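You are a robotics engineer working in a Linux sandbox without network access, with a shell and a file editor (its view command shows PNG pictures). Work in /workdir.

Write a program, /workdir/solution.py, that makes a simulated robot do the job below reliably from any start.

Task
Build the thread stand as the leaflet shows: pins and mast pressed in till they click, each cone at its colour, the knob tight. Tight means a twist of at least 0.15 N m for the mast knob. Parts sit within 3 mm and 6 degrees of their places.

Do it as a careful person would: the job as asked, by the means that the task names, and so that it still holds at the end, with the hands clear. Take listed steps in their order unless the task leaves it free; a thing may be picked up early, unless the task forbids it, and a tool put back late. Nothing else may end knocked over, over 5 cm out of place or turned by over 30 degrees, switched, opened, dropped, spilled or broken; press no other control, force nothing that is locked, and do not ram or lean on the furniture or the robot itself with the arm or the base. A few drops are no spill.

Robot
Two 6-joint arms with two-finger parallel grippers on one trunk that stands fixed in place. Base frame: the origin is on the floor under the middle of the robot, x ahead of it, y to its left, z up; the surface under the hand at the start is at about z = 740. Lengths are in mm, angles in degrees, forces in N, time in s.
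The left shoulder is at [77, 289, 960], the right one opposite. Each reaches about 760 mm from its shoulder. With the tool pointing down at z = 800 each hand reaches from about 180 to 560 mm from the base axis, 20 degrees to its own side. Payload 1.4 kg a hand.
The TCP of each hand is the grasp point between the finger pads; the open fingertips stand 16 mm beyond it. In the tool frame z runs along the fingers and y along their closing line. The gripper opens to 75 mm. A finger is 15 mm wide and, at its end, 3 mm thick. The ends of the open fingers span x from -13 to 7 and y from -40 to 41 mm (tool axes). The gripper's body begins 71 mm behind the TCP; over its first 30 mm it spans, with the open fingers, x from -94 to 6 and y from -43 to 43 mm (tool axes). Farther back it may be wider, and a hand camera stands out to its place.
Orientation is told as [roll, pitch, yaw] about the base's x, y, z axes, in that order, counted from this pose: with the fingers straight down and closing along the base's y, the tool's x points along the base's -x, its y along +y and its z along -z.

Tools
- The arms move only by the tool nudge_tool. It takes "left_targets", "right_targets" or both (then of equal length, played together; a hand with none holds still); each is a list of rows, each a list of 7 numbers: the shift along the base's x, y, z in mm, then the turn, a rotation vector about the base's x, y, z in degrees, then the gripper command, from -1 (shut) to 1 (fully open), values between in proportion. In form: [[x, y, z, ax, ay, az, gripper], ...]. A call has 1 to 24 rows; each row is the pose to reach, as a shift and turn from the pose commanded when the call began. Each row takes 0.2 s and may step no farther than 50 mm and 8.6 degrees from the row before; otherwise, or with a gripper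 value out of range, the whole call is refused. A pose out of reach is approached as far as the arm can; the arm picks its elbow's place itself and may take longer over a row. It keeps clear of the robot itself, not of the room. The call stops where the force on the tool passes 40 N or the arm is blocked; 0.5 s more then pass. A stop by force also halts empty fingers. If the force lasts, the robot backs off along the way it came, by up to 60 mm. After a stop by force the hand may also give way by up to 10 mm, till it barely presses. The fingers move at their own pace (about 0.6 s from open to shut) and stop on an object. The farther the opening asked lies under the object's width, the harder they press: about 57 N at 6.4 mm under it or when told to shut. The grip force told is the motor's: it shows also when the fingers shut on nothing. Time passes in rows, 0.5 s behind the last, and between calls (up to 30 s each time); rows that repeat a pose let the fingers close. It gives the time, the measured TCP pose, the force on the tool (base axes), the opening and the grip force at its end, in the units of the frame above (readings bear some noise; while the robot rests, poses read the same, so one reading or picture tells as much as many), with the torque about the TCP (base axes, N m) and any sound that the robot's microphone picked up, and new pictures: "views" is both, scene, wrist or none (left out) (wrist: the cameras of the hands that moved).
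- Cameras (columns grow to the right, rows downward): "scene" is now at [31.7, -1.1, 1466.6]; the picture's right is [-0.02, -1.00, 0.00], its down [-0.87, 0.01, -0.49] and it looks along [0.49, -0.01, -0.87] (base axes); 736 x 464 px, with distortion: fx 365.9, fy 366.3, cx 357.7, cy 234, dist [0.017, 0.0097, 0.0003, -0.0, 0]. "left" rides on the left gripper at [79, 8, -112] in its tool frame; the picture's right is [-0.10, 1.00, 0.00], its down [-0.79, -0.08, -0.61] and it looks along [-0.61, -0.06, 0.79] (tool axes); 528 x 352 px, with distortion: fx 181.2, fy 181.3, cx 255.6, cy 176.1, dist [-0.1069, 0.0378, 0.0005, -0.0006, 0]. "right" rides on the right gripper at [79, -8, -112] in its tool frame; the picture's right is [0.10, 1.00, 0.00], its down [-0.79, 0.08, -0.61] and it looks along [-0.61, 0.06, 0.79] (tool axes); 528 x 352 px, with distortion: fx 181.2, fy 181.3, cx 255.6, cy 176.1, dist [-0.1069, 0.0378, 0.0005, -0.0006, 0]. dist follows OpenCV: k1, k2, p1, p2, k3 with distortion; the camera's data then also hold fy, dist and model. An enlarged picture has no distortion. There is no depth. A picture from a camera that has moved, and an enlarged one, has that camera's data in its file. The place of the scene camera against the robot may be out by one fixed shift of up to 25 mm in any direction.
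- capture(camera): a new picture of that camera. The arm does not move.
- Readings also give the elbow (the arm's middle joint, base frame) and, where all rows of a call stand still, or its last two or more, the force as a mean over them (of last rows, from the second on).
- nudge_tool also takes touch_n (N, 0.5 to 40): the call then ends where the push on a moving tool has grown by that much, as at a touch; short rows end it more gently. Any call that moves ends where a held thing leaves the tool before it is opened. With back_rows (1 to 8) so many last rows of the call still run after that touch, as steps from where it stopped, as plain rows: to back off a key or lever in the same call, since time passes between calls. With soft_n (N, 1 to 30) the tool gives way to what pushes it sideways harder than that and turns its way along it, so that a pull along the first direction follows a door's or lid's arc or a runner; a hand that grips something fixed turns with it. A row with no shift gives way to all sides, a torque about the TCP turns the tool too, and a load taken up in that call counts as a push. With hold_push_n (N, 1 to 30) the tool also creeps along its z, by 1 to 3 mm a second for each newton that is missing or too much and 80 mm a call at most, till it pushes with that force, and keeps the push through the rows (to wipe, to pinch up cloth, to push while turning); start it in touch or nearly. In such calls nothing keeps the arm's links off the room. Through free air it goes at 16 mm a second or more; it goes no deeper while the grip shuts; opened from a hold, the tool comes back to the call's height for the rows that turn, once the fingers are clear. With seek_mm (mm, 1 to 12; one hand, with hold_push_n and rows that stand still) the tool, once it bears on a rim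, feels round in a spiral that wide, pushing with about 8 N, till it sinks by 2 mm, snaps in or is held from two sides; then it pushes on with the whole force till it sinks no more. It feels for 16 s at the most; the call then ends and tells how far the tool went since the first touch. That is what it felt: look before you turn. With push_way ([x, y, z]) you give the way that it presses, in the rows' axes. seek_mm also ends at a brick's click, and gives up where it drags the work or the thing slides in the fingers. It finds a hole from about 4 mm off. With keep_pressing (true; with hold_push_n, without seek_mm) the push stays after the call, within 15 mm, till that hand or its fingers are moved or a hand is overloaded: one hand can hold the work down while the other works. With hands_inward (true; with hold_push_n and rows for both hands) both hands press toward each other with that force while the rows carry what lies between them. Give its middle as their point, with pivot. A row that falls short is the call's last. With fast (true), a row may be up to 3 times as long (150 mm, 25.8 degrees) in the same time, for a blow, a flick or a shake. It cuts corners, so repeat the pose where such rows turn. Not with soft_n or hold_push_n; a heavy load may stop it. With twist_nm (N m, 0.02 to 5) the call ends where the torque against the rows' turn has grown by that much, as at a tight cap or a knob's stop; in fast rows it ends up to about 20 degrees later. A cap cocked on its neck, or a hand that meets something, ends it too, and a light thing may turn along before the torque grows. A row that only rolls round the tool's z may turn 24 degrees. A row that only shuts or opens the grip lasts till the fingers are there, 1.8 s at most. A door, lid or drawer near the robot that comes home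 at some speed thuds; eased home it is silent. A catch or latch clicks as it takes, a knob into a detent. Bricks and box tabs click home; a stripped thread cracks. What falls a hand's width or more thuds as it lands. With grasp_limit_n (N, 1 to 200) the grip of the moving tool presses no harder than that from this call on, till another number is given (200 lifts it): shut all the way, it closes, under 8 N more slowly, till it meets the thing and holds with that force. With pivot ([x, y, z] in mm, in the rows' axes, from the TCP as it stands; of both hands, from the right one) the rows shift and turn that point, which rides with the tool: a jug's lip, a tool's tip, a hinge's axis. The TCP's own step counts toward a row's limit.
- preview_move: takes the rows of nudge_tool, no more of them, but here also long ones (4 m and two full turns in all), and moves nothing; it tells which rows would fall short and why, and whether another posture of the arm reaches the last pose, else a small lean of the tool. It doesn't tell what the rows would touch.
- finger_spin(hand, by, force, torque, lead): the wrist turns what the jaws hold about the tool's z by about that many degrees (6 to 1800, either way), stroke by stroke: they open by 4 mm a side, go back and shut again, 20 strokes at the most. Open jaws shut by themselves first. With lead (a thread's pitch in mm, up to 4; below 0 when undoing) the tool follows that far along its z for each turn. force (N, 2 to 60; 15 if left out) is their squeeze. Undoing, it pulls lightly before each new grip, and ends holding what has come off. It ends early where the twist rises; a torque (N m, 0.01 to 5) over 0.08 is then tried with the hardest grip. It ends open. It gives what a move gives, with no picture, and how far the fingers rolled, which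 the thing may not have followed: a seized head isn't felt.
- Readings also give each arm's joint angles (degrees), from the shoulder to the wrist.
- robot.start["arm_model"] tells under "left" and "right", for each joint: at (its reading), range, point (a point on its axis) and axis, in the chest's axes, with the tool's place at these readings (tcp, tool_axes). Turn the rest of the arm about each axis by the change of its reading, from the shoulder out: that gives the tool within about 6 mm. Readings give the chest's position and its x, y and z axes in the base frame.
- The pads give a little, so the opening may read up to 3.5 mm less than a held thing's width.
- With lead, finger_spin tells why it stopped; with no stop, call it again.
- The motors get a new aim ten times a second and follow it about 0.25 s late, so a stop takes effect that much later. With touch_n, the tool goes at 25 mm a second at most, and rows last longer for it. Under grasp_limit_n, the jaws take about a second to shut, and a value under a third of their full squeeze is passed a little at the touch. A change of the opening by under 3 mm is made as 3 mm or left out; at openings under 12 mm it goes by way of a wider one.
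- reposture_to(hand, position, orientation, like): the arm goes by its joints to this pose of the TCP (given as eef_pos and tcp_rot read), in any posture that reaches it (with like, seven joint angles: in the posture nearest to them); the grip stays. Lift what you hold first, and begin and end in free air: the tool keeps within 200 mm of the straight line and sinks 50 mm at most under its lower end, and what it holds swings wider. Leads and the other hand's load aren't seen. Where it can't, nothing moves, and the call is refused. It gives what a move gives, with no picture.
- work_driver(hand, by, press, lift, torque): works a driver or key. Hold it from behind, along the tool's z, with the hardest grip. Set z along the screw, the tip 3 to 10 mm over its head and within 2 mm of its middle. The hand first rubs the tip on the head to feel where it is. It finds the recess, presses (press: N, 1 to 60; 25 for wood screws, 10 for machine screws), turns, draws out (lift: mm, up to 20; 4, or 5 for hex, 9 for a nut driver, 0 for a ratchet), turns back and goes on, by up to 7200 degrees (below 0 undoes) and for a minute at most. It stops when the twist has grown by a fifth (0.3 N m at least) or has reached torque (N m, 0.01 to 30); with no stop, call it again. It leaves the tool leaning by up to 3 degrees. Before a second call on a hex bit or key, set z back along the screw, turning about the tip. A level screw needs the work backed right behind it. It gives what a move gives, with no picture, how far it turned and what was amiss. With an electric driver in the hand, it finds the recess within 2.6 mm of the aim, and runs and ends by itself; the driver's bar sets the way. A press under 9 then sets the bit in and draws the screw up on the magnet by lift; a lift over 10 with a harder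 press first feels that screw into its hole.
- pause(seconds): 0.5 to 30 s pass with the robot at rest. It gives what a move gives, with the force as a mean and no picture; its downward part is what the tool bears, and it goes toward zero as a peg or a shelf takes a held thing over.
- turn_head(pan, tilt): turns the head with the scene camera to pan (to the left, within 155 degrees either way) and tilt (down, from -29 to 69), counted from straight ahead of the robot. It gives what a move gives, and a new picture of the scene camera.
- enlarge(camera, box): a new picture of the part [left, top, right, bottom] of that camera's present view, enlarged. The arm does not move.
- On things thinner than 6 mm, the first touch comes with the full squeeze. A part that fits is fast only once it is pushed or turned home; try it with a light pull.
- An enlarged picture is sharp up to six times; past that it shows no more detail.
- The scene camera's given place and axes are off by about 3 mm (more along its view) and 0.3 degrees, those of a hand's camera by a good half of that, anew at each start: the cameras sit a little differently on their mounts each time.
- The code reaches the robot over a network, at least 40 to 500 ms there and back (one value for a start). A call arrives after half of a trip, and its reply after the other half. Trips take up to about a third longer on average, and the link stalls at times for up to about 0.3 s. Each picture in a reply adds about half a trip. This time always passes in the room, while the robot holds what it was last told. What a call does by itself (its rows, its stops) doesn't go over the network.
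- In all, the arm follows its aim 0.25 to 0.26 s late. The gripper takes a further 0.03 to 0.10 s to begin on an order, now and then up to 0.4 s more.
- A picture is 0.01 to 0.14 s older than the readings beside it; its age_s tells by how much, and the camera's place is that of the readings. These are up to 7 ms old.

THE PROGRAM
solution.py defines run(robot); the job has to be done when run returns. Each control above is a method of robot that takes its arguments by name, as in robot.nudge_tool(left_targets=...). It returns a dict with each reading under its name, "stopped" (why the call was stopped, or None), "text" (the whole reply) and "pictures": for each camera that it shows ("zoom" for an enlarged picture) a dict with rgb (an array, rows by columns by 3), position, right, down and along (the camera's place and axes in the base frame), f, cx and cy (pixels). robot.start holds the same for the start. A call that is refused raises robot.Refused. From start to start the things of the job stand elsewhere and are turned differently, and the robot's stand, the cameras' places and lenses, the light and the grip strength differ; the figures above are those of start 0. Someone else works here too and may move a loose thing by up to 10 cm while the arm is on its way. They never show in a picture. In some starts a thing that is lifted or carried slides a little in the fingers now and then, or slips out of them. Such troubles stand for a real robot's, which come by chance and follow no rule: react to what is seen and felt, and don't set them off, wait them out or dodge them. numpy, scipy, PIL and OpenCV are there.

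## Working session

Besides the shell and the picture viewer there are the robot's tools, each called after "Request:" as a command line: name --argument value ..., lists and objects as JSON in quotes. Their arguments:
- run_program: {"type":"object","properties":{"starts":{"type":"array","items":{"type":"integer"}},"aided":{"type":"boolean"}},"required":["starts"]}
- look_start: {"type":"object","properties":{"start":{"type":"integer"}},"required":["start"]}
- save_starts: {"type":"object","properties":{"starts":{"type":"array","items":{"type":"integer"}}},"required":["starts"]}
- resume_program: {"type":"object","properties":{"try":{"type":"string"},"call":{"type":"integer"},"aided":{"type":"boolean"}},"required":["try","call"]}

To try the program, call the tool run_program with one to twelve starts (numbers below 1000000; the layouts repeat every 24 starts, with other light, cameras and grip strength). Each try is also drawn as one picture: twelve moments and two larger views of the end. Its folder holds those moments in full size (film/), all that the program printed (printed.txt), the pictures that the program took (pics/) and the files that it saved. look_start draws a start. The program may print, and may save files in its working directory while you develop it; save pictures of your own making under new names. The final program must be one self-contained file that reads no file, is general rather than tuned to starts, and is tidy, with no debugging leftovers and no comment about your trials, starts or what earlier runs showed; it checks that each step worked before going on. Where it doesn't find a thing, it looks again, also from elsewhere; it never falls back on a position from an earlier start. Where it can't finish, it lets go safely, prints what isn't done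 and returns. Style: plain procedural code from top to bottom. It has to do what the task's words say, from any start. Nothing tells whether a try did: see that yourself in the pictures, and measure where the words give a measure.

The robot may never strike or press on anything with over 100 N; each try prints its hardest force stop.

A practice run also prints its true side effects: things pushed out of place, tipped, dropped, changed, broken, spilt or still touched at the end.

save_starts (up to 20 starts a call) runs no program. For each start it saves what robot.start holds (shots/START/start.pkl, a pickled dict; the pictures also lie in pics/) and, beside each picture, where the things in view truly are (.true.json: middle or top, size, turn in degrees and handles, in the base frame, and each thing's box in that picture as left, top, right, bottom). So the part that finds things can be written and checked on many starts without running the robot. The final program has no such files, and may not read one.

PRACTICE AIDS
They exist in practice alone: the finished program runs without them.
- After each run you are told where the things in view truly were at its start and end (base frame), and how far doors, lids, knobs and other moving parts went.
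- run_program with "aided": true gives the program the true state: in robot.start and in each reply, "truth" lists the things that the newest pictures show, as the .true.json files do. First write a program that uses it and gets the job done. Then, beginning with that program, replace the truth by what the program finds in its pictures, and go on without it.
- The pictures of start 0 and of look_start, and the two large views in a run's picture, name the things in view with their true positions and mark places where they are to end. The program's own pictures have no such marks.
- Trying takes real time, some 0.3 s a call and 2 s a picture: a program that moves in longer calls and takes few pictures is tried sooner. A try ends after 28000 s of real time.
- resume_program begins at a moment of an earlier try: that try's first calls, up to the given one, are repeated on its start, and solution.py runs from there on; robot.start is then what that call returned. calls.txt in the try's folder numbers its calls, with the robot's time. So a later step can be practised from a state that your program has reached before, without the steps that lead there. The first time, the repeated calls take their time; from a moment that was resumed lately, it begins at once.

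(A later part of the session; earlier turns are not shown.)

View /workdir/dev/m0.png

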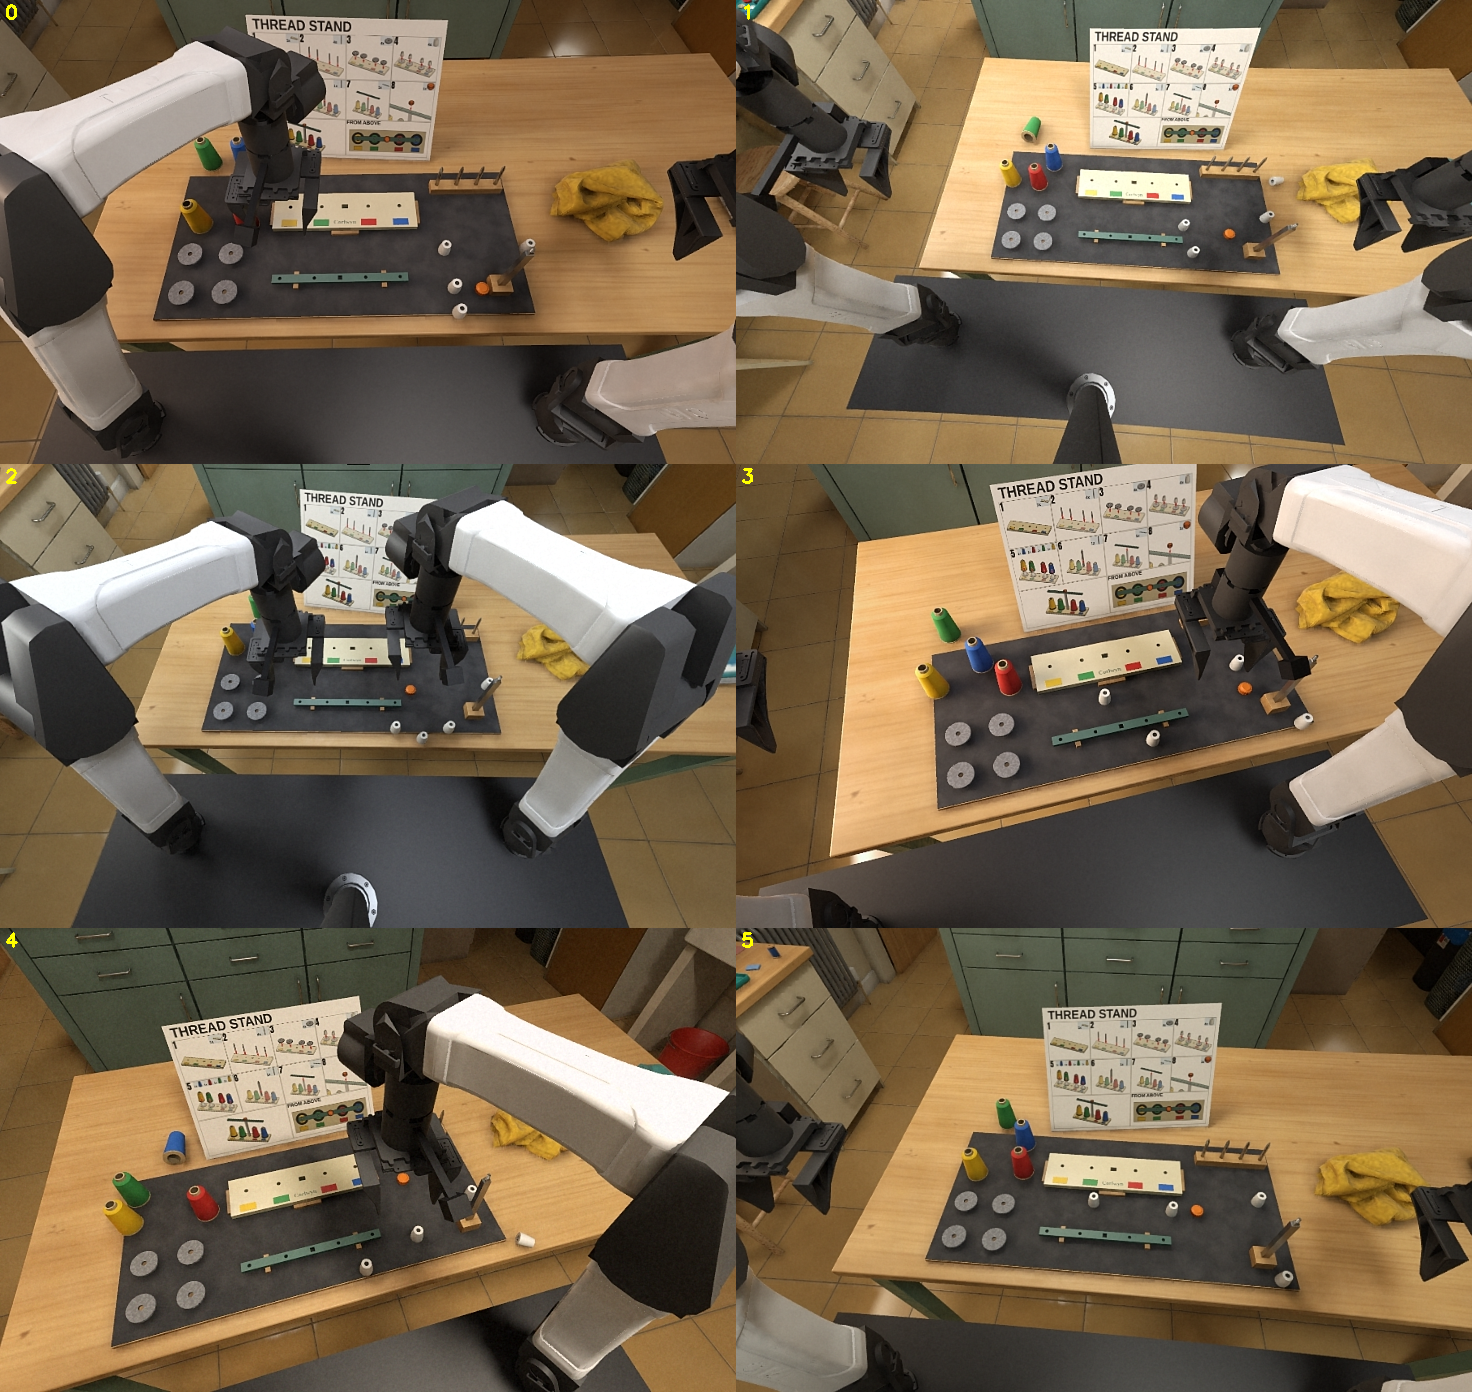

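View /workdir/dev/m1.png

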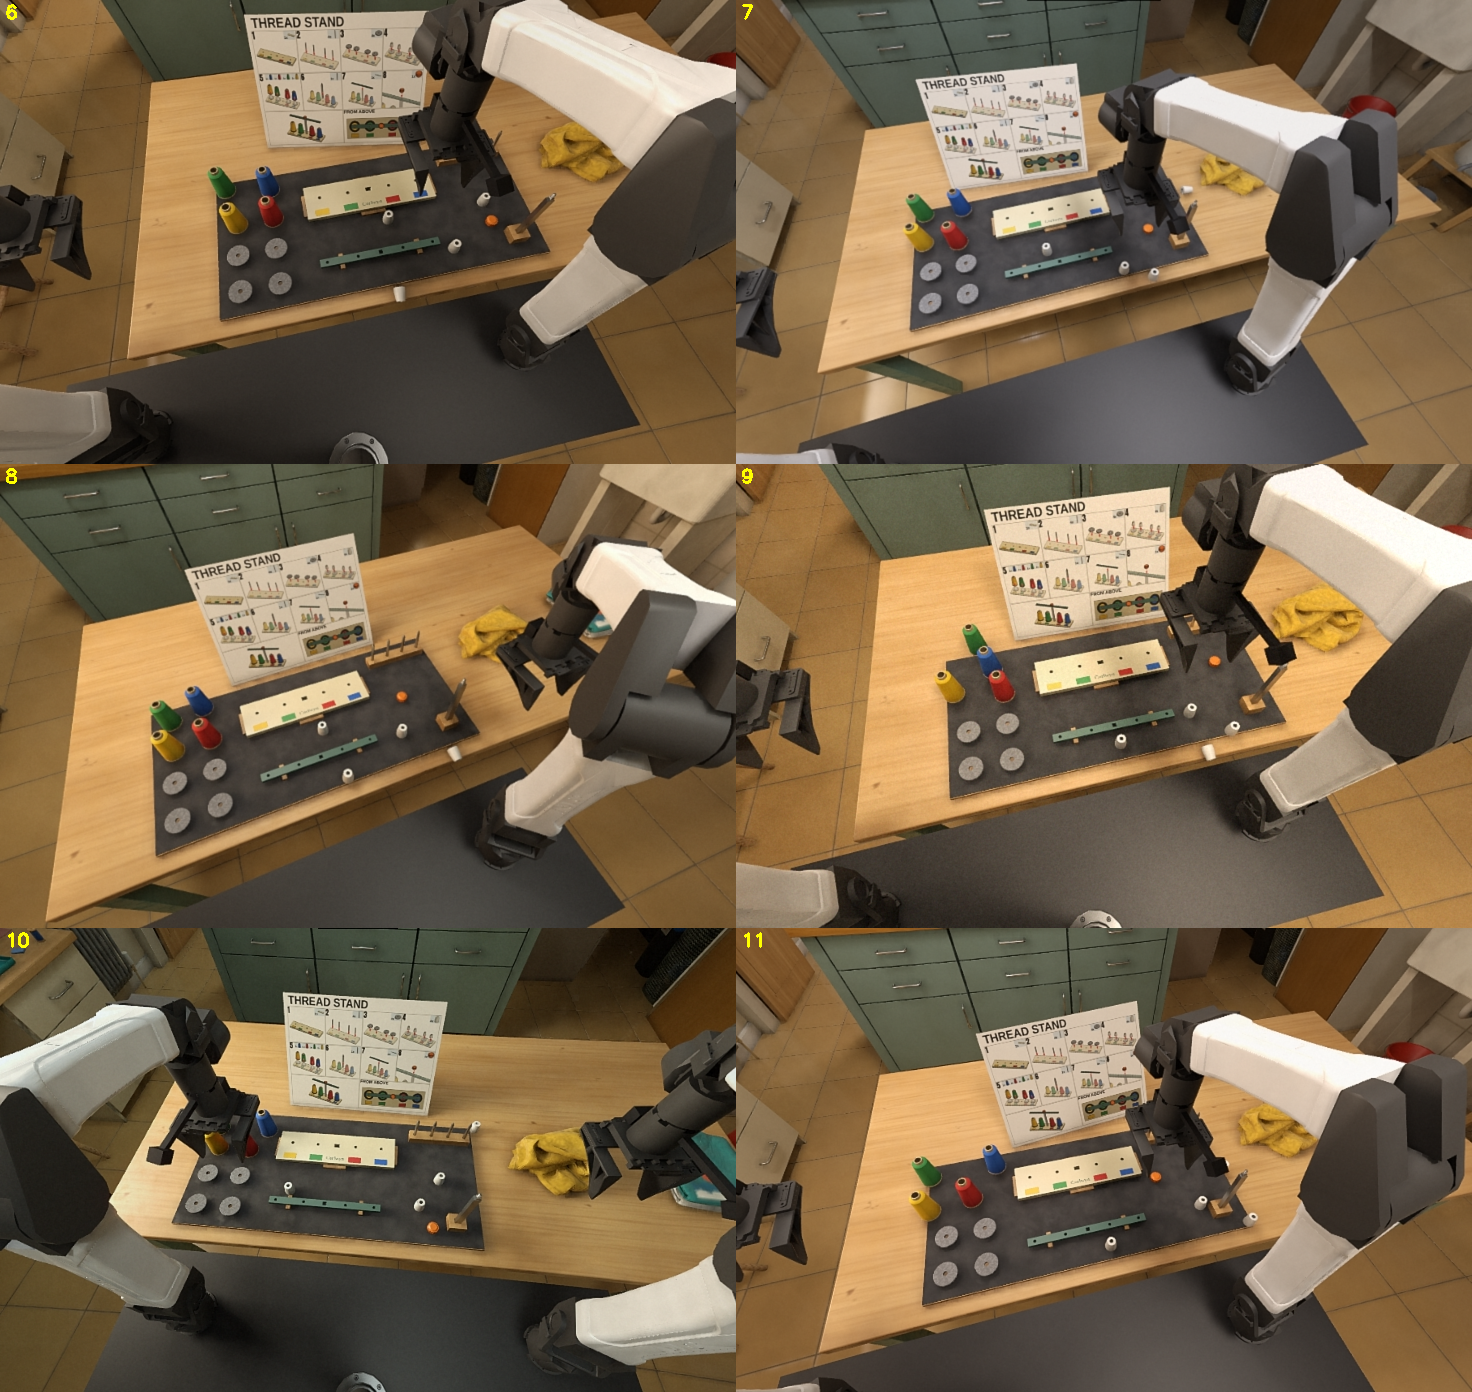

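View /workdir/dev/m2.png

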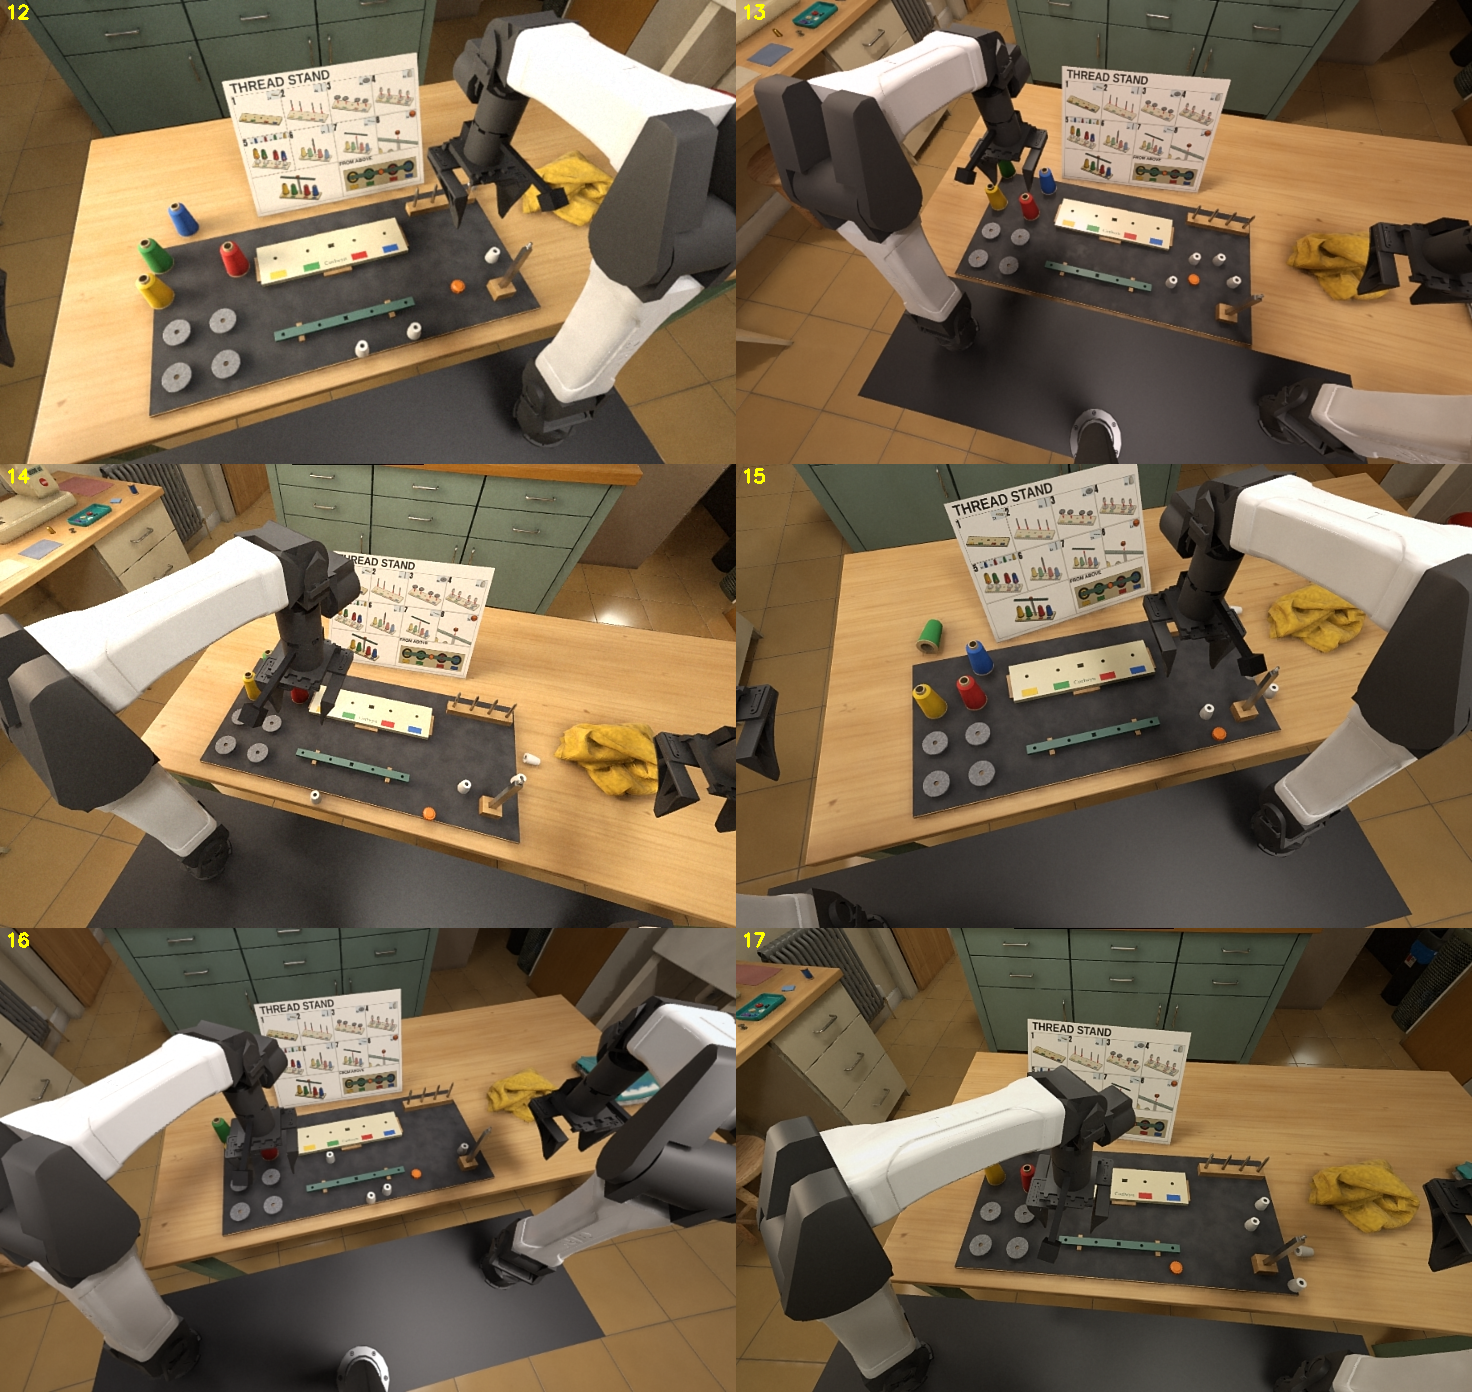

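View /workdir/dev/m3.png

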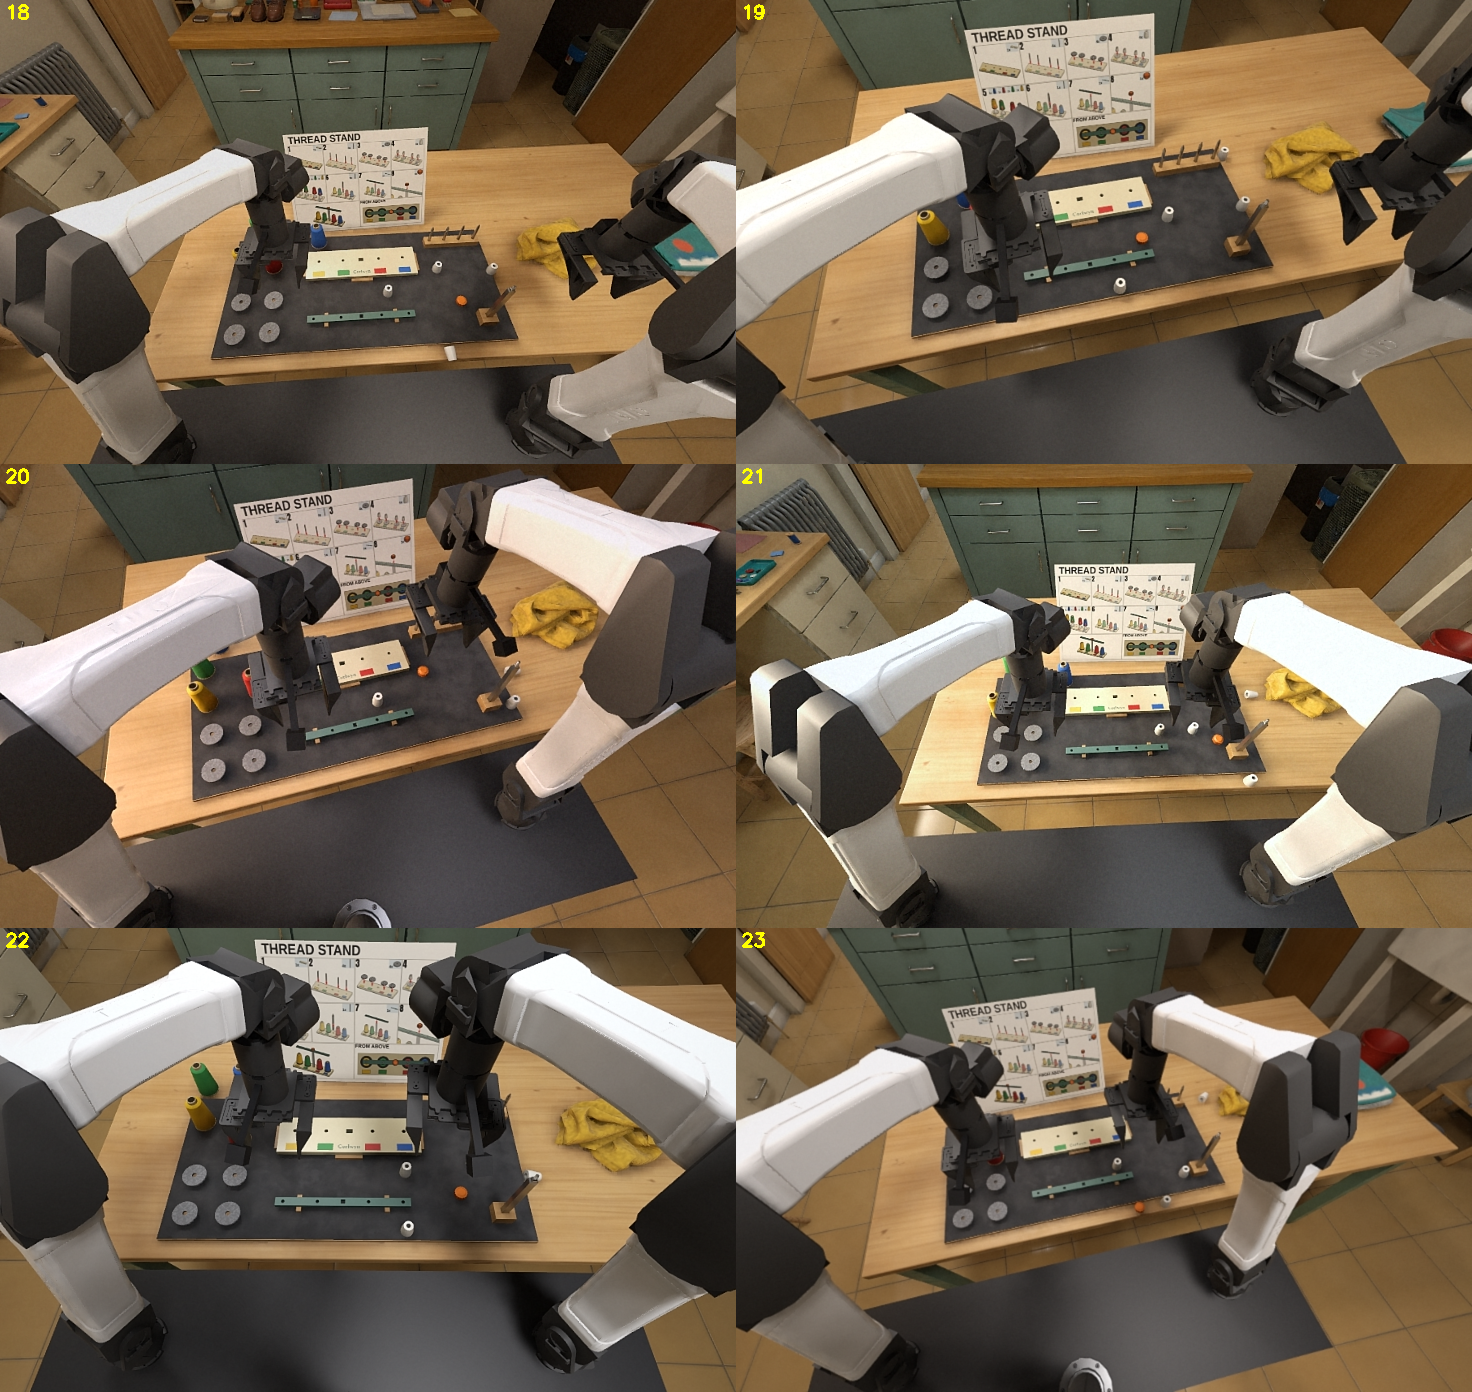

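```bash
cd /workdir; cat > dev/tab.py <<'E'
import json,pickle,numpy as np,glob
for s in range(24):
    d=pickle.load(open(f'shots/{s}/start.pkl','rb'))
    T={}
    for c in ['scene','left','right']:
        for t in json.load(open(f'shots/{s}/pics/000_{c}.true.json'))['things']:
            T[(t['name'],tuple(t['centre']))]=t
    p=d['pictures']['scene']
    print('==',s,'L',d['left_eef_pos'],d['left_tcp_rot'],'R',d['right_eef_pos'],d['right_tcp_rot'],'head',d['head pan, tilt'],'cam',p['position'],p['f'],'chest',d['chest position'], 'wf',d['pictures']['left']['f'],d['pictures']['right']['f'])
    for k,t in sorted(T.items()):
        if s<2 or t['tilt']>1 or t['name'] in('thread guide bar',) or t['name'] not in ('felt disc','spool pin','cone holder') and 'cone' not in t['name']:
            print('  ',{a:b for a,b in t.items() if a!='box'})
E
python3 dev/tab.py
```

```text
== 0 L [320.3, 98.2, 972.6] [0.0, -0.4, -0.6] R [251.0, -469.0, 1021.7] [-0.5, 0.0, -0.5] head [-0.9, 61.0] cam [ 3.1700e+01 -1.1000e+00  1.4666e+03] 365.9 chest [0.0, -0.2, 959.9] wf 181.2 181.2
   {'name': 'blue overlock cone', 'centre': [640.0, 258.0, 782.0], 'size': [48.0, 48.0, 85.0], 'yaw': 178.0, 'tilt': 0, 'foot_top_z': [740.0, 825.0]}
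   {'name': 'cone holder', 'centre': [248.0, -213.0, 766.0], 'size': [25.0, 25.0, 30.0], 'yaw': 172.0, 'tilt': 0, 'foot_top_z': [751.0, 781.0]}
   {'name': 'cone holder', 'centre': [299.0, -211.0, 766.0], 'size': [25.0, 25.0, 30.0], 'yaw': -110.0, 'tilt': 0, 'foot_top_z': [751.0, 781.0]}
   {'name': 'cone holder', 'centre': [385.0, -202.0, 766.0], 'size': [25.0, 25.0, 30.0], 'yaw': 66.0, 'tilt': 0, 'foot_top_z': [751.0, 781.0]}
   {'name': 'cone holder', 'centre': [391.0, -382.0, 755.0], 'size': [25.0, 25.0, 30.0], 'yaw': -22.0, 'tilt': 0, 'foot_top_z': [740.0, 770.0]}
   {'name': 'felt disc', 'centre': [295.0, 250.0, 761.0], 'size': [50.0, 48.0, 5.0], 'yaw': -90.0, 'tilt': 0, 'foot_top_z': [759.0, 764.0]}
   {'name': 'felt disc', 'centre': [295.0, 335.0, 761.0], 'size': [50.0, 48.0, 5.0], 'yaw': -90.0, 'tilt': 0, 'foot_top_z': [759.0, 764.0]}
   {'name': 'felt disc', 'centre': [380.0, 250.0, 761.0], 'size': [50.0, 48.0, 5.0], 'yaw': -90.0, 'tilt': 0, 'foot_top_z': [759.0, 764.0]}
   {'name': 'felt disc', 'centre': [380.0, 335.0, 761.0], 'size': [50.0, 48.0, 5.0], 'yaw': -90.0, 'tilt': 0, 'foot_top_z': [759.0, 764.0]}
   {'name': 'green overlock cone', 'centre': [640.0, 340.0, 782.0], 'size': [48.0, 48.0, 85.0], 'yaw': 162.0, 'tilt': 0, 'foot_top_z': [740.0, 825.0]}
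   {'name': 'red overlock cone', 'centre': [456.0, 225.0, 793.0], 'size': [48.0, 48.0, 85.0], 'yaw': 18.0, 'tilt': 0, 'foot_top_z': [751.0, 836.0]}
   {'name': 'spool pin', 'centre': [545.0, -293.0, 792.0], 'size': [8.0, 8.0, 82.0], 'yaw': -90.0, 'tilt': 0, 'foot_top_z': [751.0, 833.0]}
   {'name': 'spool pin', 'centre': [545.0, -248.0, 792.0], 'size': [8.0, 8.0, 82.0], 'yaw': -90.0, 'tilt': 0, 'foot_top_z': [751.0, 833.0]}
   {'name': 'spool pin', 'centre': [545.0, -203.0, 792.0], 'size': [8.0, 8.0, 82.0], 'yaw': -90.0, 'tilt': 0, 'foot_top_z': [751.0, 833.0]}
   {'name': 'thread guide bar', 'centre': [320.0, 20.0, 763.0], 'size': [276.0, 18.0, 8.0], 'yaw': -90.0, 'tilt': 0, 'foot_top_z': [759.0, 767.0]}
   {'name': 'yellow overlock cone', 'centre': [458.0, 329.0, 793.0], 'size': [48.0, 48.0, 85.0], 'yaw': -73.0, 'tilt': 0, 'foot_top_z': [751.0, 836.0]}
== 1 L [282.0, 426.2, 1008.9] [0.1, 0.4, 0.5] R [232.2, -491.3, 999.6] [-0.5, 0.3, -0.5] head [3.5, 67.0] cam [  21.8    4.1 1458.9] 275.9 chest [-0.1, 0.1, 960.2] wf 181.2 181.2
   {'name': 'blue overlock cone', 'centre': [550.0, 150.0, 793.0], 'size': [48.0, 48.0, 85.0], 'yaw': -90.0, 'tilt': 0, 'foot_top_z': [751.0, 836.0]}
   {'name': 'cone holder', 'centre': [288.0, -245.0, 766.0], 'size': [25.0, 25.0, 30.0], 'yaw': 75.0, 'tilt': 0, 'foot_top_z': [751.0, 781.0]}
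   {'name': 'cone holder', 'centre': [364.0, -226.0, 766.0], 'size': [25.0, 25.0, 30.0], 'yaw': 79.0, 'tilt': 0, 'foot_top_z': [751.0, 781.0]}
   {'name': 'cone holder', 'centre': [402.0, -452.0, 766.0], 'size': [25.0, 25.0, 30.0], 'yaw': -120.0, 'tilt': 0, 'foot_top_z': [751.0, 781.0]}
   {'name': 'cone holder', 'centre': [531.0, -511.0, 751.0], 'size': [25.0, 25.0, 30.0], 'yaw': 33.0, 'tilt': 98, 'foot_top_z': [733.0, 769.0]}
   {'name': 'felt disc', 'centre': [295.0, 150.0, 761.0], 'size': [50.0, 48.0, 5.0], 'yaw': -90.0, 'tilt': 0, 'foot_top_z': [759.0, 764.0]}
   {'name': 'felt disc', 'centre': [295.0, 235.0, 761.0], 'size': [50.0, 48.0, 5.0], 'yaw': -90.0, 'tilt': 0, 'foot_top_z': [759.0, 764.0]}
   {'name': 'felt disc', 'centre': [380.0, 150.0, 761.0], 'size': [50.0, 48.0, 5.0], 'yaw': -90.0, 'tilt': 0, 'foot_top_z': [759.0, 764.0]}
   {'name': 'felt disc', 'centre': [380.0, 235.0, 761.0], 'size': [50.0, 48.0, 5.0], 'yaw': -90.0, 'tilt': 0, 'foot_top_z': [759.0, 764.0]}
   {'name': 'green overlock cone', 'centre': [683.0, 235.0, 758.0], 'size': [48.0, 48.0, 85.0], 'yaw': -101.0, 'tilt': 95, 'foot_top_z': [723.0, 793.0]}
   {'name': 'red overlock cone', 'centre': [480.0, 186.0, 793.0], 'size': [48.0, 48.0, 85.0], 'yaw': -76.0, 'tilt': 0, 'foot_top_z': [751.0, 836.0]}
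   {'name': 'spool pin', 'centre': [545.0, -393.0, 792.0], 'size': [8.0, 8.0, 82.0], 'yaw': -90.0, 'tilt': 0, 'foot_top_z': [751.0, 833.0]}
   {'name': 'spool pin', 'centre': [545.0, -348.0, 792.0], 'size': [8.0, 8.0, 82.0], 'yaw': -90.0, 'tilt': 0, 'foot_top_z': [751.0, 833.0]}
   {'name': 'spool pin', 'centre': [545.0, -303.0, 792.0], 'size': [8.0, 8.0, 82.0], 'yaw': -90.0, 'tilt': 0, 'foot_top_z': [751.0, 833.0]}
   {'name': 'thread guide bar', 'centre': [320.0, -80.0, 763.0], 'size': [276.0, 18.0, 8.0], 'yaw': -90.0, 'tilt': 0, 'foot_top_z': [759.0, 767.0]}
   {'name': 'yellow overlock cone', 'centre': [487.0, 266.0, 793.0], 'size': [48.0, 48.0, 85.0], 'yaw': 87.0, 'tilt': 0, 'foot_top_z': [751.0, 836.0]}
== 2 L [313.8, 113.0, 972.7] [-0.8, -0.1, -0.5] R [312.6, -116.7, 998.9] [0.5, -0.1, 0.6] head [0.6, 62.3] cam [2.9600e+01 9.0000e-01 1.4648e+03] 297.9 chest [-0.0, 0.0, 960.2] wf 181.2 181.2
   {'name': 'thread guide bar', 'centre': [370.0, 20.0, 763.0], 'size': [276.0, 18.0, 8.0], 'yaw': -90.0, 'tilt': 0, 'foot_top_z': [759.0, 767.0]}
== 3 L [302.0, 386.9, 998.9] [0.4, 0.6, 0.7] R [289.4, -269.4, 972.2] [0.3, -0.3, 0.4] head [-13.3, 60.9] cam [  29.8  -17.9 1466.8] 376.5 chest [-0.1, 0.1, 960.0] wf 181.2 181.2
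   {'name': 'thread guide bar', 'centre': [320.0, -130.0, 763.0], 'size': [276.0, 18.0, 8.0], 'yaw': -90.0, 'tilt': 0, 'foot_top_z': [759.0, 767.0]}
== 4 L [265.6, 451.5, 970.6] [0.2, 0.8, 0.6] R [288.9, -167.3, 1023.1] [0.5, -0.1, 0.5] head [-15.6, 53.2] cam [  39.7  -23.8 1477.8] 378.6 chest [-0.1, -0.1, 959.9] wf 181.2 181.2
   {'name': 'blue overlock cone', 'centre': [721.0, 234.0, 758.0], 'size': [48.0, 48.0, 85.0], 'yaw': 100.0, 'tilt': 95, 'foot_top_z': [723.0, 793.0]}
   {'name': 'cone holder', 'centre': [283.0, -449.0, 751.0], 'size': [25.0, 25.0, 30.0], 'yaw': 164.0, 'tilt': 98, 'foot_top_z': [733.0, 769.0]}
   {'name': 'thread guide bar', 'centre': [370.0, -30.0, 763.0], 'size': [276.0, 18.0, 8.0], 'yaw': -90.0, 'tilt': 0, 'foot_top_z': [759.0, 767.0]}
== 5 L [262.6, 455.2, 1022.6] [0.4, 0.3, 0.5] R [256.1, -465.7, 971.4] [-0.3, 0.3, -0.7] head [4.6, 53.2] cam [  42.6    7.2 1477.9] 361.5 chest [0.1, 0.0, 960.2] wf 181.2 181.2
   {'name': 'thread guide bar', 'centre': [370.0, 20.0, 763.0], 'size': [276.0, 18.0, 8.0], 'yaw': -90.0, 'tilt': 0, 'foot_top_z': [759.0, 767.0]}
== 6 L [298.3, 395.5, 968.8] [0.3, 0.7, 0.5] R [324.2, -226.0, 995.9] [0.5, -0.2, 0.4] head [-11.9, 63.2] cam [  26.6  -15.4 1463.6] 330.7 chest [0.1, 0.0, 959.9] wf 181.2 181.2
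   {'name': 'cone holder', 'centre': [220.0, -149.0, 751.0], 'size': [25.0, 25.0, 30.0], 'yaw': -99.0, 'tilt': 98, 'foot_top_z': [733.0, 769.0]}
   {'name': 'thread guide bar', 'centre': [320.0, -130.0, 763.0], 'size': [276.0, 18.0, 8.0], 'yaw': -90.0, 'tilt': 0, 'foot_top_z': [759.0, 767.0]}
== 7 L [265.3, 450.3, 989.4] [0.3, 0.5, 0.7] R [344.1, -193.2, 972.3] [0.6, -0.2, 0.5] head [-15.9, 56.5] cam [  35.1  -23.1 1472.8] 308.7 chest [0.1, -0.1, 959.9] wf 181.2 181.2
   {'name': 'cone holder', 'centre': [566.0, -452.0, 751.0], 'size': [25.0, 25.0, 30.0], 'yaw': 159.0, 'tilt': 98, 'foot_top_z': [733.0, 769.0]}
   {'name': 'thread guide bar', 'centre': [420.0, -30.0, 763.0], 'size': [276.0, 18.0, 8.0], 'yaw': -90.0, 'tilt': 0, 'foot_top_z': [759.0, 767.0]}
== 8 L [277.4, 433.8, 969.3] [0.3, 0.5, 0.7] R [238.7, -484.6, 971.1] [-0.5, 0.2, -0.4] head [-21.5, 54.9] cam [  34.6  -31.8 1475.3] 331.2 chest [0.1, 0.1, 959.9] wf 181.2 181.2
   {'name': 'cone holder', 'centre': [269.0, -377.0, 751.0], 'size': [25.0, 25.0, 30.0], 'yaw': -88.0, 'tilt': 98, 'foot_top_z': [733.0, 769.0]}
   {'name': 'thread guide bar', 'centre': [370.0, -80.0, 763.0], 'size': [276.0, 18.0, 8.0], 'yaw': -90.0, 'tilt': 0, 'foot_top_z': [759.0, 767.0]}
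== 9 L [299.6, 392.5, 969.5] [0.3, 0.7, 0.6] R [291.4, -267.6, 1008.3] [0.3, -0.3, 0.3] head [-13.2, 60.4] cam [  30.4  -18.  1467.3] 342.1 chest [0.1, -0.1, 959.9] wf 181.2 181.2
   {'name': 'cone holder', 'centre': [216.0, -315.0, 751.0], 'size': [25.0, 25.0, 30.0], 'yaw': -87.0, 'tilt': 98, 'foot_top_z': [733.0, 769.0]}
   {'name': 'thread guide bar', 'centre': [320.0, -130.0, 763.0], 'size': [276.0, 18.0, 8.0], 'yaw': -90.0, 'tilt': 0, 'foot_top_z': [759.0, 767.0]}
== 10 L [320.6, 297.0, 972.1] [0.4, -0.5, -0.3] R [293.2, -406.1, 991.4] [-0.4, 0.8, -0.5] head [5.1, 59.9] cam [  32.9    7.1 1468. ] 301.0 chest [0.0, -0.0, 959.9] wf 181.2 181.2
   {'name': 'thread guide bar', 'centre': [320.0, 120.0, 763.0], 'size': [276.0, 18.0, 8.0], 'yaw': -90.0, 'tilt': 0, 'foot_top_z': [759.0, 767.0]}
== 11 L [294.4, 404.8, 969.7] [0.4, 0.6, 0.6] R [318.7, -234.8, 971.9] [0.4, -0.3, 0.5] head [-13.9, 55.2] cam [  37.6  -20.7 1474.8] 320.4 chest [0.0, 0.0, 960.1] wf 181.2 181.2
   {'name': 'thread guide bar', 'centre': [320.0, -80.0, 763.0], 'size': [276.0, 18.0, 8.0], 'yaw': -90.0, 'tilt': 0, 'foot_top_z': [759.0, 767.0]}
== 12 L [294.7, 405.5, 969.9] [0.1, 0.5, 0.5] R [332.1, -306.2, 997.7] [0.4, -0.4, 0.6] head [-15.6, 54.7] cam [  37.8  -23.3 1475.7] 381.4 chest [-0.1, 0.0, 959.9] wf 181.2 181.2
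   {'name': 'thread guide bar', 'centre': [320.0, -80.0, 763.0], 'size': [276.0, 18.0, 8.0], 'yaw': -90.0, 'tilt': 0, 'foot_top_z': [759.0, 767.0]}
== 13 L [358.7, 279.7, 972.6] [0.2, -0.4, -0.5] R [286.1, -422.6, 972.0] [-0.5, 0.2, -0.7] head [13.3, 62.6] cam [  27.1   17.3 1464.4] 283.1 chest [0.1, -0.2, 960.0] wf 181.2 181.2
   {'name': 'thread guide bar', 'centre': [270.0, 70.0, 763.0], 'size': [276.0, 18.0, 8.0], 'yaw': -90.0, 'tilt': 0, 'foot_top_z': [759.0, 767.0]}
== 14 L [277.9, 189.0, 1032.5] [0.3, -0.5, -0.4] R [284.6, -421.3, 969.8] [-0.2, 0.7, -0.6] head [14.3, 54.7] cam [  38.2   21.5 1475.6] 310.2 chest [-0.1, 0.0, 960.0] wf 181.2 181.2
   {'name': 'cone holder', 'centre': [448.0, -301.0, 751.0], 'size': [25.0, 25.0, 30.0], 'yaw': -2.0, 'tilt': 98, 'foot_top_z': [733.0, 769.0]}
   {'name': 'thread guide bar', 'centre': [320.0, 120.0, 763.0], 'size': [276.0, 18.0, 8.0], 'yaw': -90.0, 'tilt': 0, 'foot_top_z': [759.0, 767.0]}
== 15 L [289.0, 414.4, 969.2] [0.2, 0.6, 0.6] R [315.0, -237.8, 972.2] [0.4, -0.2, 0.3] head [-13.9, 61.0] cam [  29.4  -18.7 1466.6] 365.8 chest [0.1, 0.1, 960.0] wf 181.2 181.2
   {'name': 'cone holder', 'centre': [572.0, -505.0, 751.0], 'size': [25.0, 25.0, 30.0], 'yaw': -1.0, 'tilt': 98, 'foot_top_z': [733.0, 769.0]}
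   {'name': 'green overlock cone', 'centre': [668.0, 235.0, 758.0], 'size': [48.0, 48.0, 85.0], 'yaw': 89.0, 'tilt': 95, 'foot_top_z': [723.0, 793.0]}
   {'name': 'thread guide bar', 'centre': [320.0, -80.0, 763.0], 'size': [276.0, 18.0, 8.0], 'yaw': -90.0, 'tilt': 0, 'foot_top_z': [759.0, 767.0]}
== 16 L [321.1, 92.5, 972.6] [-0.6, -0.2, -0.6] R [237.1, -486.5, 971.9] [-0.3, -0.1, -0.7] head [-12.7, 59.4] cam [  32.1  -17.7 1468.8] 279.5 chest [-0.2, -0.2, 960.0] wf 181.2 181.2
   {'name': 'thread guide bar', 'centre': [370.0, -80.0, 763.0], 'size': [276.0, 18.0, 8.0], 'yaw': -90.0, 'tilt': 0, 'foot_top_z': [759.0, 767.0]}
== 17 L [266.1, 60.3, 972.6] [-0.7, 0.0, -0.7] R [233.1, -490.4, 1021.0] [-0.6, -0.1, -0.7] head [4.3, 54.8] cam [  40.5    6.5 1475.4] 314.5 chest [0.0, 0.0, 959.9] wf 181.2 181.2
   {'name': 'cone holder', 'centre': [343.0, -454.0, 751.0], 'size': [25.0, 25.0, 30.0], 'yaw': -162.0, 'tilt': 98, 'foot_top_z': [733.0, 769.0]}
   {'name': 'green overlock cone', 'centre': [622.0, 384.0, 758.0], 'size': [48.0, 48.0, 85.0], 'yaw': -37.0, 'tilt': 95, 'foot_top_z': [723.0, 793.0]}
   {'name': 'thread guide bar', 'centre': [320.0, -30.0, 763.0], 'size': [276.0, 18.0, 8.0], 'yaw': -90.0, 'tilt': 0, 'foot_top_z': [759.0, 767.0]}
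== 18 L [312.2, 123.9, 972.1] [0.0, -0.5, -0.6] R [257.1, -467.0, 971.5] [-0.3, 0.2, -0.6] head [-3.6, 51.9] cam [  44.5   -5.7 1479.9] 285.1 chest [0.1, 0.1, 960.1] wf 181.2 181.2
   {'name': 'cone holder', 'centre': [221.0, -239.0, 751.0], 'size': [25.0, 25.0, 30.0], 'yaw': -68.0, 'tilt': 98, 'foot_top_z': [733.0, 769.0]}
   {'name': 'thread guide bar', 'centre': [320.0, -30.0, 763.0], 'size': [276.0, 18.0, 8.0], 'yaw': -90.0, 'tilt': 0, 'foot_top_z': [759.0, 767.0]}
== 19 L [271.2, 46.1, 972.1] [0.0, -0.6, -0.5] R [229.7, -495.6, 972.4] [0.0, 0.1, -0.6] head [-11.6, 58.5] cam [  33.7  -16.4 1470.1] 371.3 chest [0.1, -0.1, 960.1] wf 181.2 181.2
   {'name': 'green overlock cone', 'centre': [731.0, 247.0, 758.0], 'size': [48.0, 48.0, 85.0], 'yaw': 95.0, 'tilt': 95, 'foot_top_z': [723.0, 793.0]}
   {'name': 'thread guide bar', 'centre': [370.0, -80.0, 763.0], 'size': [276.0, 18.0, 8.0], 'yaw': -90.0, 'tilt': 0, 'foot_top_z': [759.0, 767.0]}
== 20 L [273.5, 20.8, 972.6] [-0.1, -0.5, -0.5] R [341.4, -262.9, 972.1] [0.4, 0.1, 0.4] head [-14.0, 61.5] cam [  28.5  -18.6 1465.9] 332.5 chest [0.0, -0.1, 960.1] wf 181.2 181.2
   {'name': 'cone holder', 'centre': [372.0, -502.0, 751.0], 'size': [25.0, 25.0, 30.0], 'yaw': -178.0, 'tilt': 98, 'foot_top_z': [733.0, 769.0]}
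   {'name': 'cone holder', 'centre': [556.0, -508.0, 751.0], 'size': [25.0, 25.0, 30.0], 'yaw': -29.0, 'tilt': 98, 'foot_top_z': [733.0, 769.0]}
   {'name': 'thread guide bar', 'centre': [320.0, -80.0, 763.0], 'size': [276.0, 18.0, 8.0], 'yaw': -90.0, 'tilt': 0, 'foot_top_z': [759.0, 767.0]}
== 21 L [321.5, 98.8, 972.1] [0.1, -0.7, -0.4] R [329.5, -218.4, 972.3] [0.6, -0.3, 0.5] head [-2.5, 55.1] cam [  40.2   -3.8 1475. ] 281.0 chest [-0.1, -0.2, 960.1] wf 181.2 181.2
   {'name': 'cone holder', 'centre': [542.0, -516.0, 751.0], 'size': [25.0, 25.0, 30.0], 'yaw': 2.0, 'tilt': 98, 'foot_top_z': [733.0, 769.0]}
   {'name': 'thread guide bar', 'centre': [370.0, -80.0, 763.0], 'size': [276.0, 18.0, 8.0], 'yaw': -90.0, 'tilt': 0, 'foot_top_z': [759.0, 767.0]}
== 22 L [315.2, 111.0, 972.7] [-0.6, -0.2, -0.6] R [305.2, -138.7, 1001.4] [0.1, -0.4, 0.5] head [0.4, 60.8] cam [3.2000e+01 6.0000e-01 1.4668e+03] 368.9 chest [0.1, 0.1, 959.9] wf 181.2 181.2
   {'name': 'cone holder', 'centre': [389.0, -384.0, 751.0], 'size': [25.0, 25.0, 30.0], 'yaw': -19.0, 'tilt': 98, 'foot_top_z': [733.0, 769.0]}
   {'name': 'thread guide bar', 'centre': [320.0, 20.0, 763.0], 'size': [276.0, 18.0, 8.0], 'yaw': -90.0, 'tilt': 0, 'foot_top_z': [759.0, 767.0]}
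== 23 L [317.1, 105.7, 972.6] [-0.7, -0.3, -0.6] R [342.1, -198.3, 972.5] [0.4, -0.3, 0.4] head [-13.1, 59.0] cam [  32.5  -18.4 1469.2] 288.8 chest [-0.1, 0.2, 960.1] wf 181.2 181.2
   {'name': 'cone holder', 'centre': [606.0, -537.0, 751.0], 'size': [25.0, 25.0, 30.0], 'yaw': 57.0, 'tilt': 98, 'foot_top_z': [733.0, 769.0]}
   {'name': 'thread guide bar', 'centre': [370.0, -80.0, 763.0], 'size': [276.0, 18.0, 8.0], 'yaw': -90.0, 'tilt': 0, 'foot_top_z': [759.0, 767.0]}
```

```bash
cd /workdir; cat > solution.py <<'E'
import numpy as np, cv2
def save(r,name,cam='zoom'):
    cv2.imwrite(name+'.png',r['pictures'][cam]['rgb'][:,:,::-1])
def run(robot):
    print(robot.start.get('truth'))
    print([m for m in dir(robot) if not m.startswith('_')])
    for i,b in enumerate([[250,20,390,110],[330,20,470,110],[250,80,390,170],[330,80,470,170],[290,170,450,270],[430,140,560,230],[480,220,600,320],[170,220,320,320],[290,250,440,330]]):
        r=robot.enlarge(camera='scene',box=b)
        print({k:(v if k!='rgb' else v.shape) for k,v in r['pictures']['zoom'].items()})
    print(r.keys())
    print(r['text'])
E
```

```text
(no output)
```

Request:
run_program --starts '[5]' --aided true

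```text
start 5: the program ran to its end; ended at 1 s after 9 calls; force stops 0; side effects: none; picture: runs/003_start5/film.png
truly, at the start (base frame, mm): felt disc middle [430.0, 335.0, 761.0], turned -90.0 degrees; cone holder middle [446.0, -124.0, 766.0], turned -104.0 degrees; yellow overlock cone middle [515.0, 335.0, 793.0], turned -90.0 degrees; felt disc middle [430.0, 250.0, 761.0], turned -90.0 degrees; cone holder middle [486.0, -318.0, 766.0], turned -41.0 degrees; green overlock cone middle [691.0, 303.0, 782.0], turned 107.0 degrees; felt disc middle [345.0, 335.0, 761.0], turned -90.0 degrees; cone holder middle [455.0, 50.0, 766.0], turned 136.0 degrees; red overlock cone middle [528.0, 225.0, 793.0], turned 76.0 degrees; felt disc middle [345.0, 250.0, 761.0], turned -90.0 degrees; cone holder middle [310.0, -332.0, 766.0], turned -157.0 degrees; blue overlock cone middle [612.0, 236.0, 793.0], turned 136.0 degrees; thread guide bar middle [370.0, 20.0, 763.0], turned -90.0 degrees; spool pin middle [595.0, -203.0, 792.0], turned -90.0 degrees; spool pin middle [595.0, -248.0, 792.0], turned -90.0 degrees; spool pin middle [595.0, -293.0, 792.0], turned -90.0 degrees
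truly, at the end (base frame, mm): felt disc middle [430.0, 335.0, 761.0], turned -90.0 degrees; cone holder middle [446.0, -124.0, 766.0], turned -104.0 degrees; yellow overlock cone middle [515.0, 335.0, 793.0], turned -90.0 degrees; felt disc middle [430.0, 250.0, 761.0], turned -90.0 degrees; cone holder middle [486.0, -318.0, 766.0], turned -41.0 degrees; green overlock cone middle [691.0, 303.0, 782.0], turned 107.0 degrees; felt disc middle [345.0, 335.0, 761.0], turned -90.0 degrees; cone holder middle [455.0, 50.0, 766.0], turned 136.0 degrees; red overlock cone middle [528.0, 225.0, 793.0], turned 76.0 degrees; felt disc middle [345.0, 250.0, 761.0], turned -90.0 degrees; cone holder middle [310.0, -332.0, 766.0], turned -157.0 degrees; blue overlock cone middle [612.0, 236.0, 793.0], turned 136.0 degrees; thread guide bar middle [370.0, 20.0, 763.0], turned -90.0 degrees; spool pin middle [595.0, -203.0, 792.0], turned -90.0 degrees; spool pin middle [595.0, -248.0, 792.0], turned -90.0 degrees; spool pin middle [595.0, -293.0, 792.0], turned -90.0 degrees
 [751.0, 833.0]}]
['Refused', 'start']
{'position': array([  42.6,    7.2, 1477.9]), 'right': array([ 0.08  , -0.9968,  0.    ]), 'down': array([-0.798 , -0.0641, -0.5993]), 'along': array([ 0.5973,  0.0479, -0.8005]), 'f': 1872.8, 'cx': 562.5, 'cy': 1100.1, 'age_s': 0.045, 'rgb': (461, 736, 3)}
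{'position': array([  42.6,    7.2, 1477.9]), 'right': array([ 0.08  , -0.9968,  0.    ]), 'down': array([-0.798 , -0.0641, -0.5993]), 'along': array([ 0.5973,  0.048 , -0.8005]), 'f': 1872.8, 'cx': 149.9, 'cy': 1100.1, 'age_s': 0.038, 'rgb': (461, 736, 3)}
{'position': array([  42.6,    7.2, 1477.9]), 'right': array([ 0.08  , -0.9968,  0.    ]), 'down': array([-0.798 , -0.0641, -0.5993]), 'along': array([ 0.5973,  0.048 , -0.8005]), 'f': 1859.3, 'cx': 561.3, 'cy': 788.7, 'age_s': 0.042, 'rgb': (461, 736, 3)}
{'position': array([  42.6,    7.2, 1477.9]), 'right': array([ 0.08  , -0.9968,  0.    ]), 'down': array([-0.798 , -0.0641, -0.5993]), 'along': array([ 0.5973,  0.048 , -0.8005]), 'f': 1859.3, 'cx': 150.9, 'cy': 788.7, 'age_s': 0.026, 'rgb': (461, 736, 3)}
{'position': array([  42.6,    7.2, 1477.9]), 'right': array([ 0.08  , -0.9968,  0.    ]), 'down': array([-0.798 , -0.0641, -0.5993]), 'along': array([ 0.5973,  0.048 , -0.8005]), 'f': 1664.5, 'cx': 311.4, 'cy': 294.8, 'age_s': 0.019, 'rgb': (461, 736, 3)}
{'position': array([  42.6,    7.2, 1477.9]), 'right': array([ 0.08  , -0.9968,  0.    ]), 'down': array([-0.798 , -0.0641, -0.5993]), 'along': array([ 0.5973,  0.048 , -0.8005]), 'f': 1855.9, 'cx': -333.5, 'cy': 481.0, 'age_s': 0.046, 'rgb': (461, 736, 3)}
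{'position': array([  42.6,    7.2, 1477.9]), 'right': array([ 0.08  , -0.9968,  0.    ]), 'down': array([-0.798 , -0.0641, -0.5993]), 'along': array([ 0.5973,  0.048 , -0.8005]), 'f': 1672.0, 'cx': -469.1, 'cy': 64.6, 'age_s': 0.04, 'rgb': (461, 736, 3)}
{'position': array([  42.6,    7.2, 1477.9]), 'right': array([ 0.08  , -0.9968,  0.    ]), 'down': array([-0.798 , -0.0641, -0.5993]), 'along': array([ 0.5973,  0.048 , -0.8005]), 'f': 1669.3, 'cx': 885.9, 'cy': 64.5, 'age_s': 0.034, 'rgb': (461, 736, 3)}
{'position': array([  42.6,    7.2, 1477.9]), 'right': array([ 0.08  , -0.9968,  0.    ]), 'down': array([-0.798 , -0.0641, -0.5993]), 'along': array([ 0.5973,  0.048 , -0.8005]), 'f': 1775.0, 'cx': 332.1, 'cy': -43.9, 'age_s': 0.028, 'rgb': (461, 736, 3)}
dict_keys(['stopped', 'text', '4.91 times; it has an f, cx and cy of its own', 'truth', 'pictures'])
4.91 times; it has an f, cx and cy of its own
```

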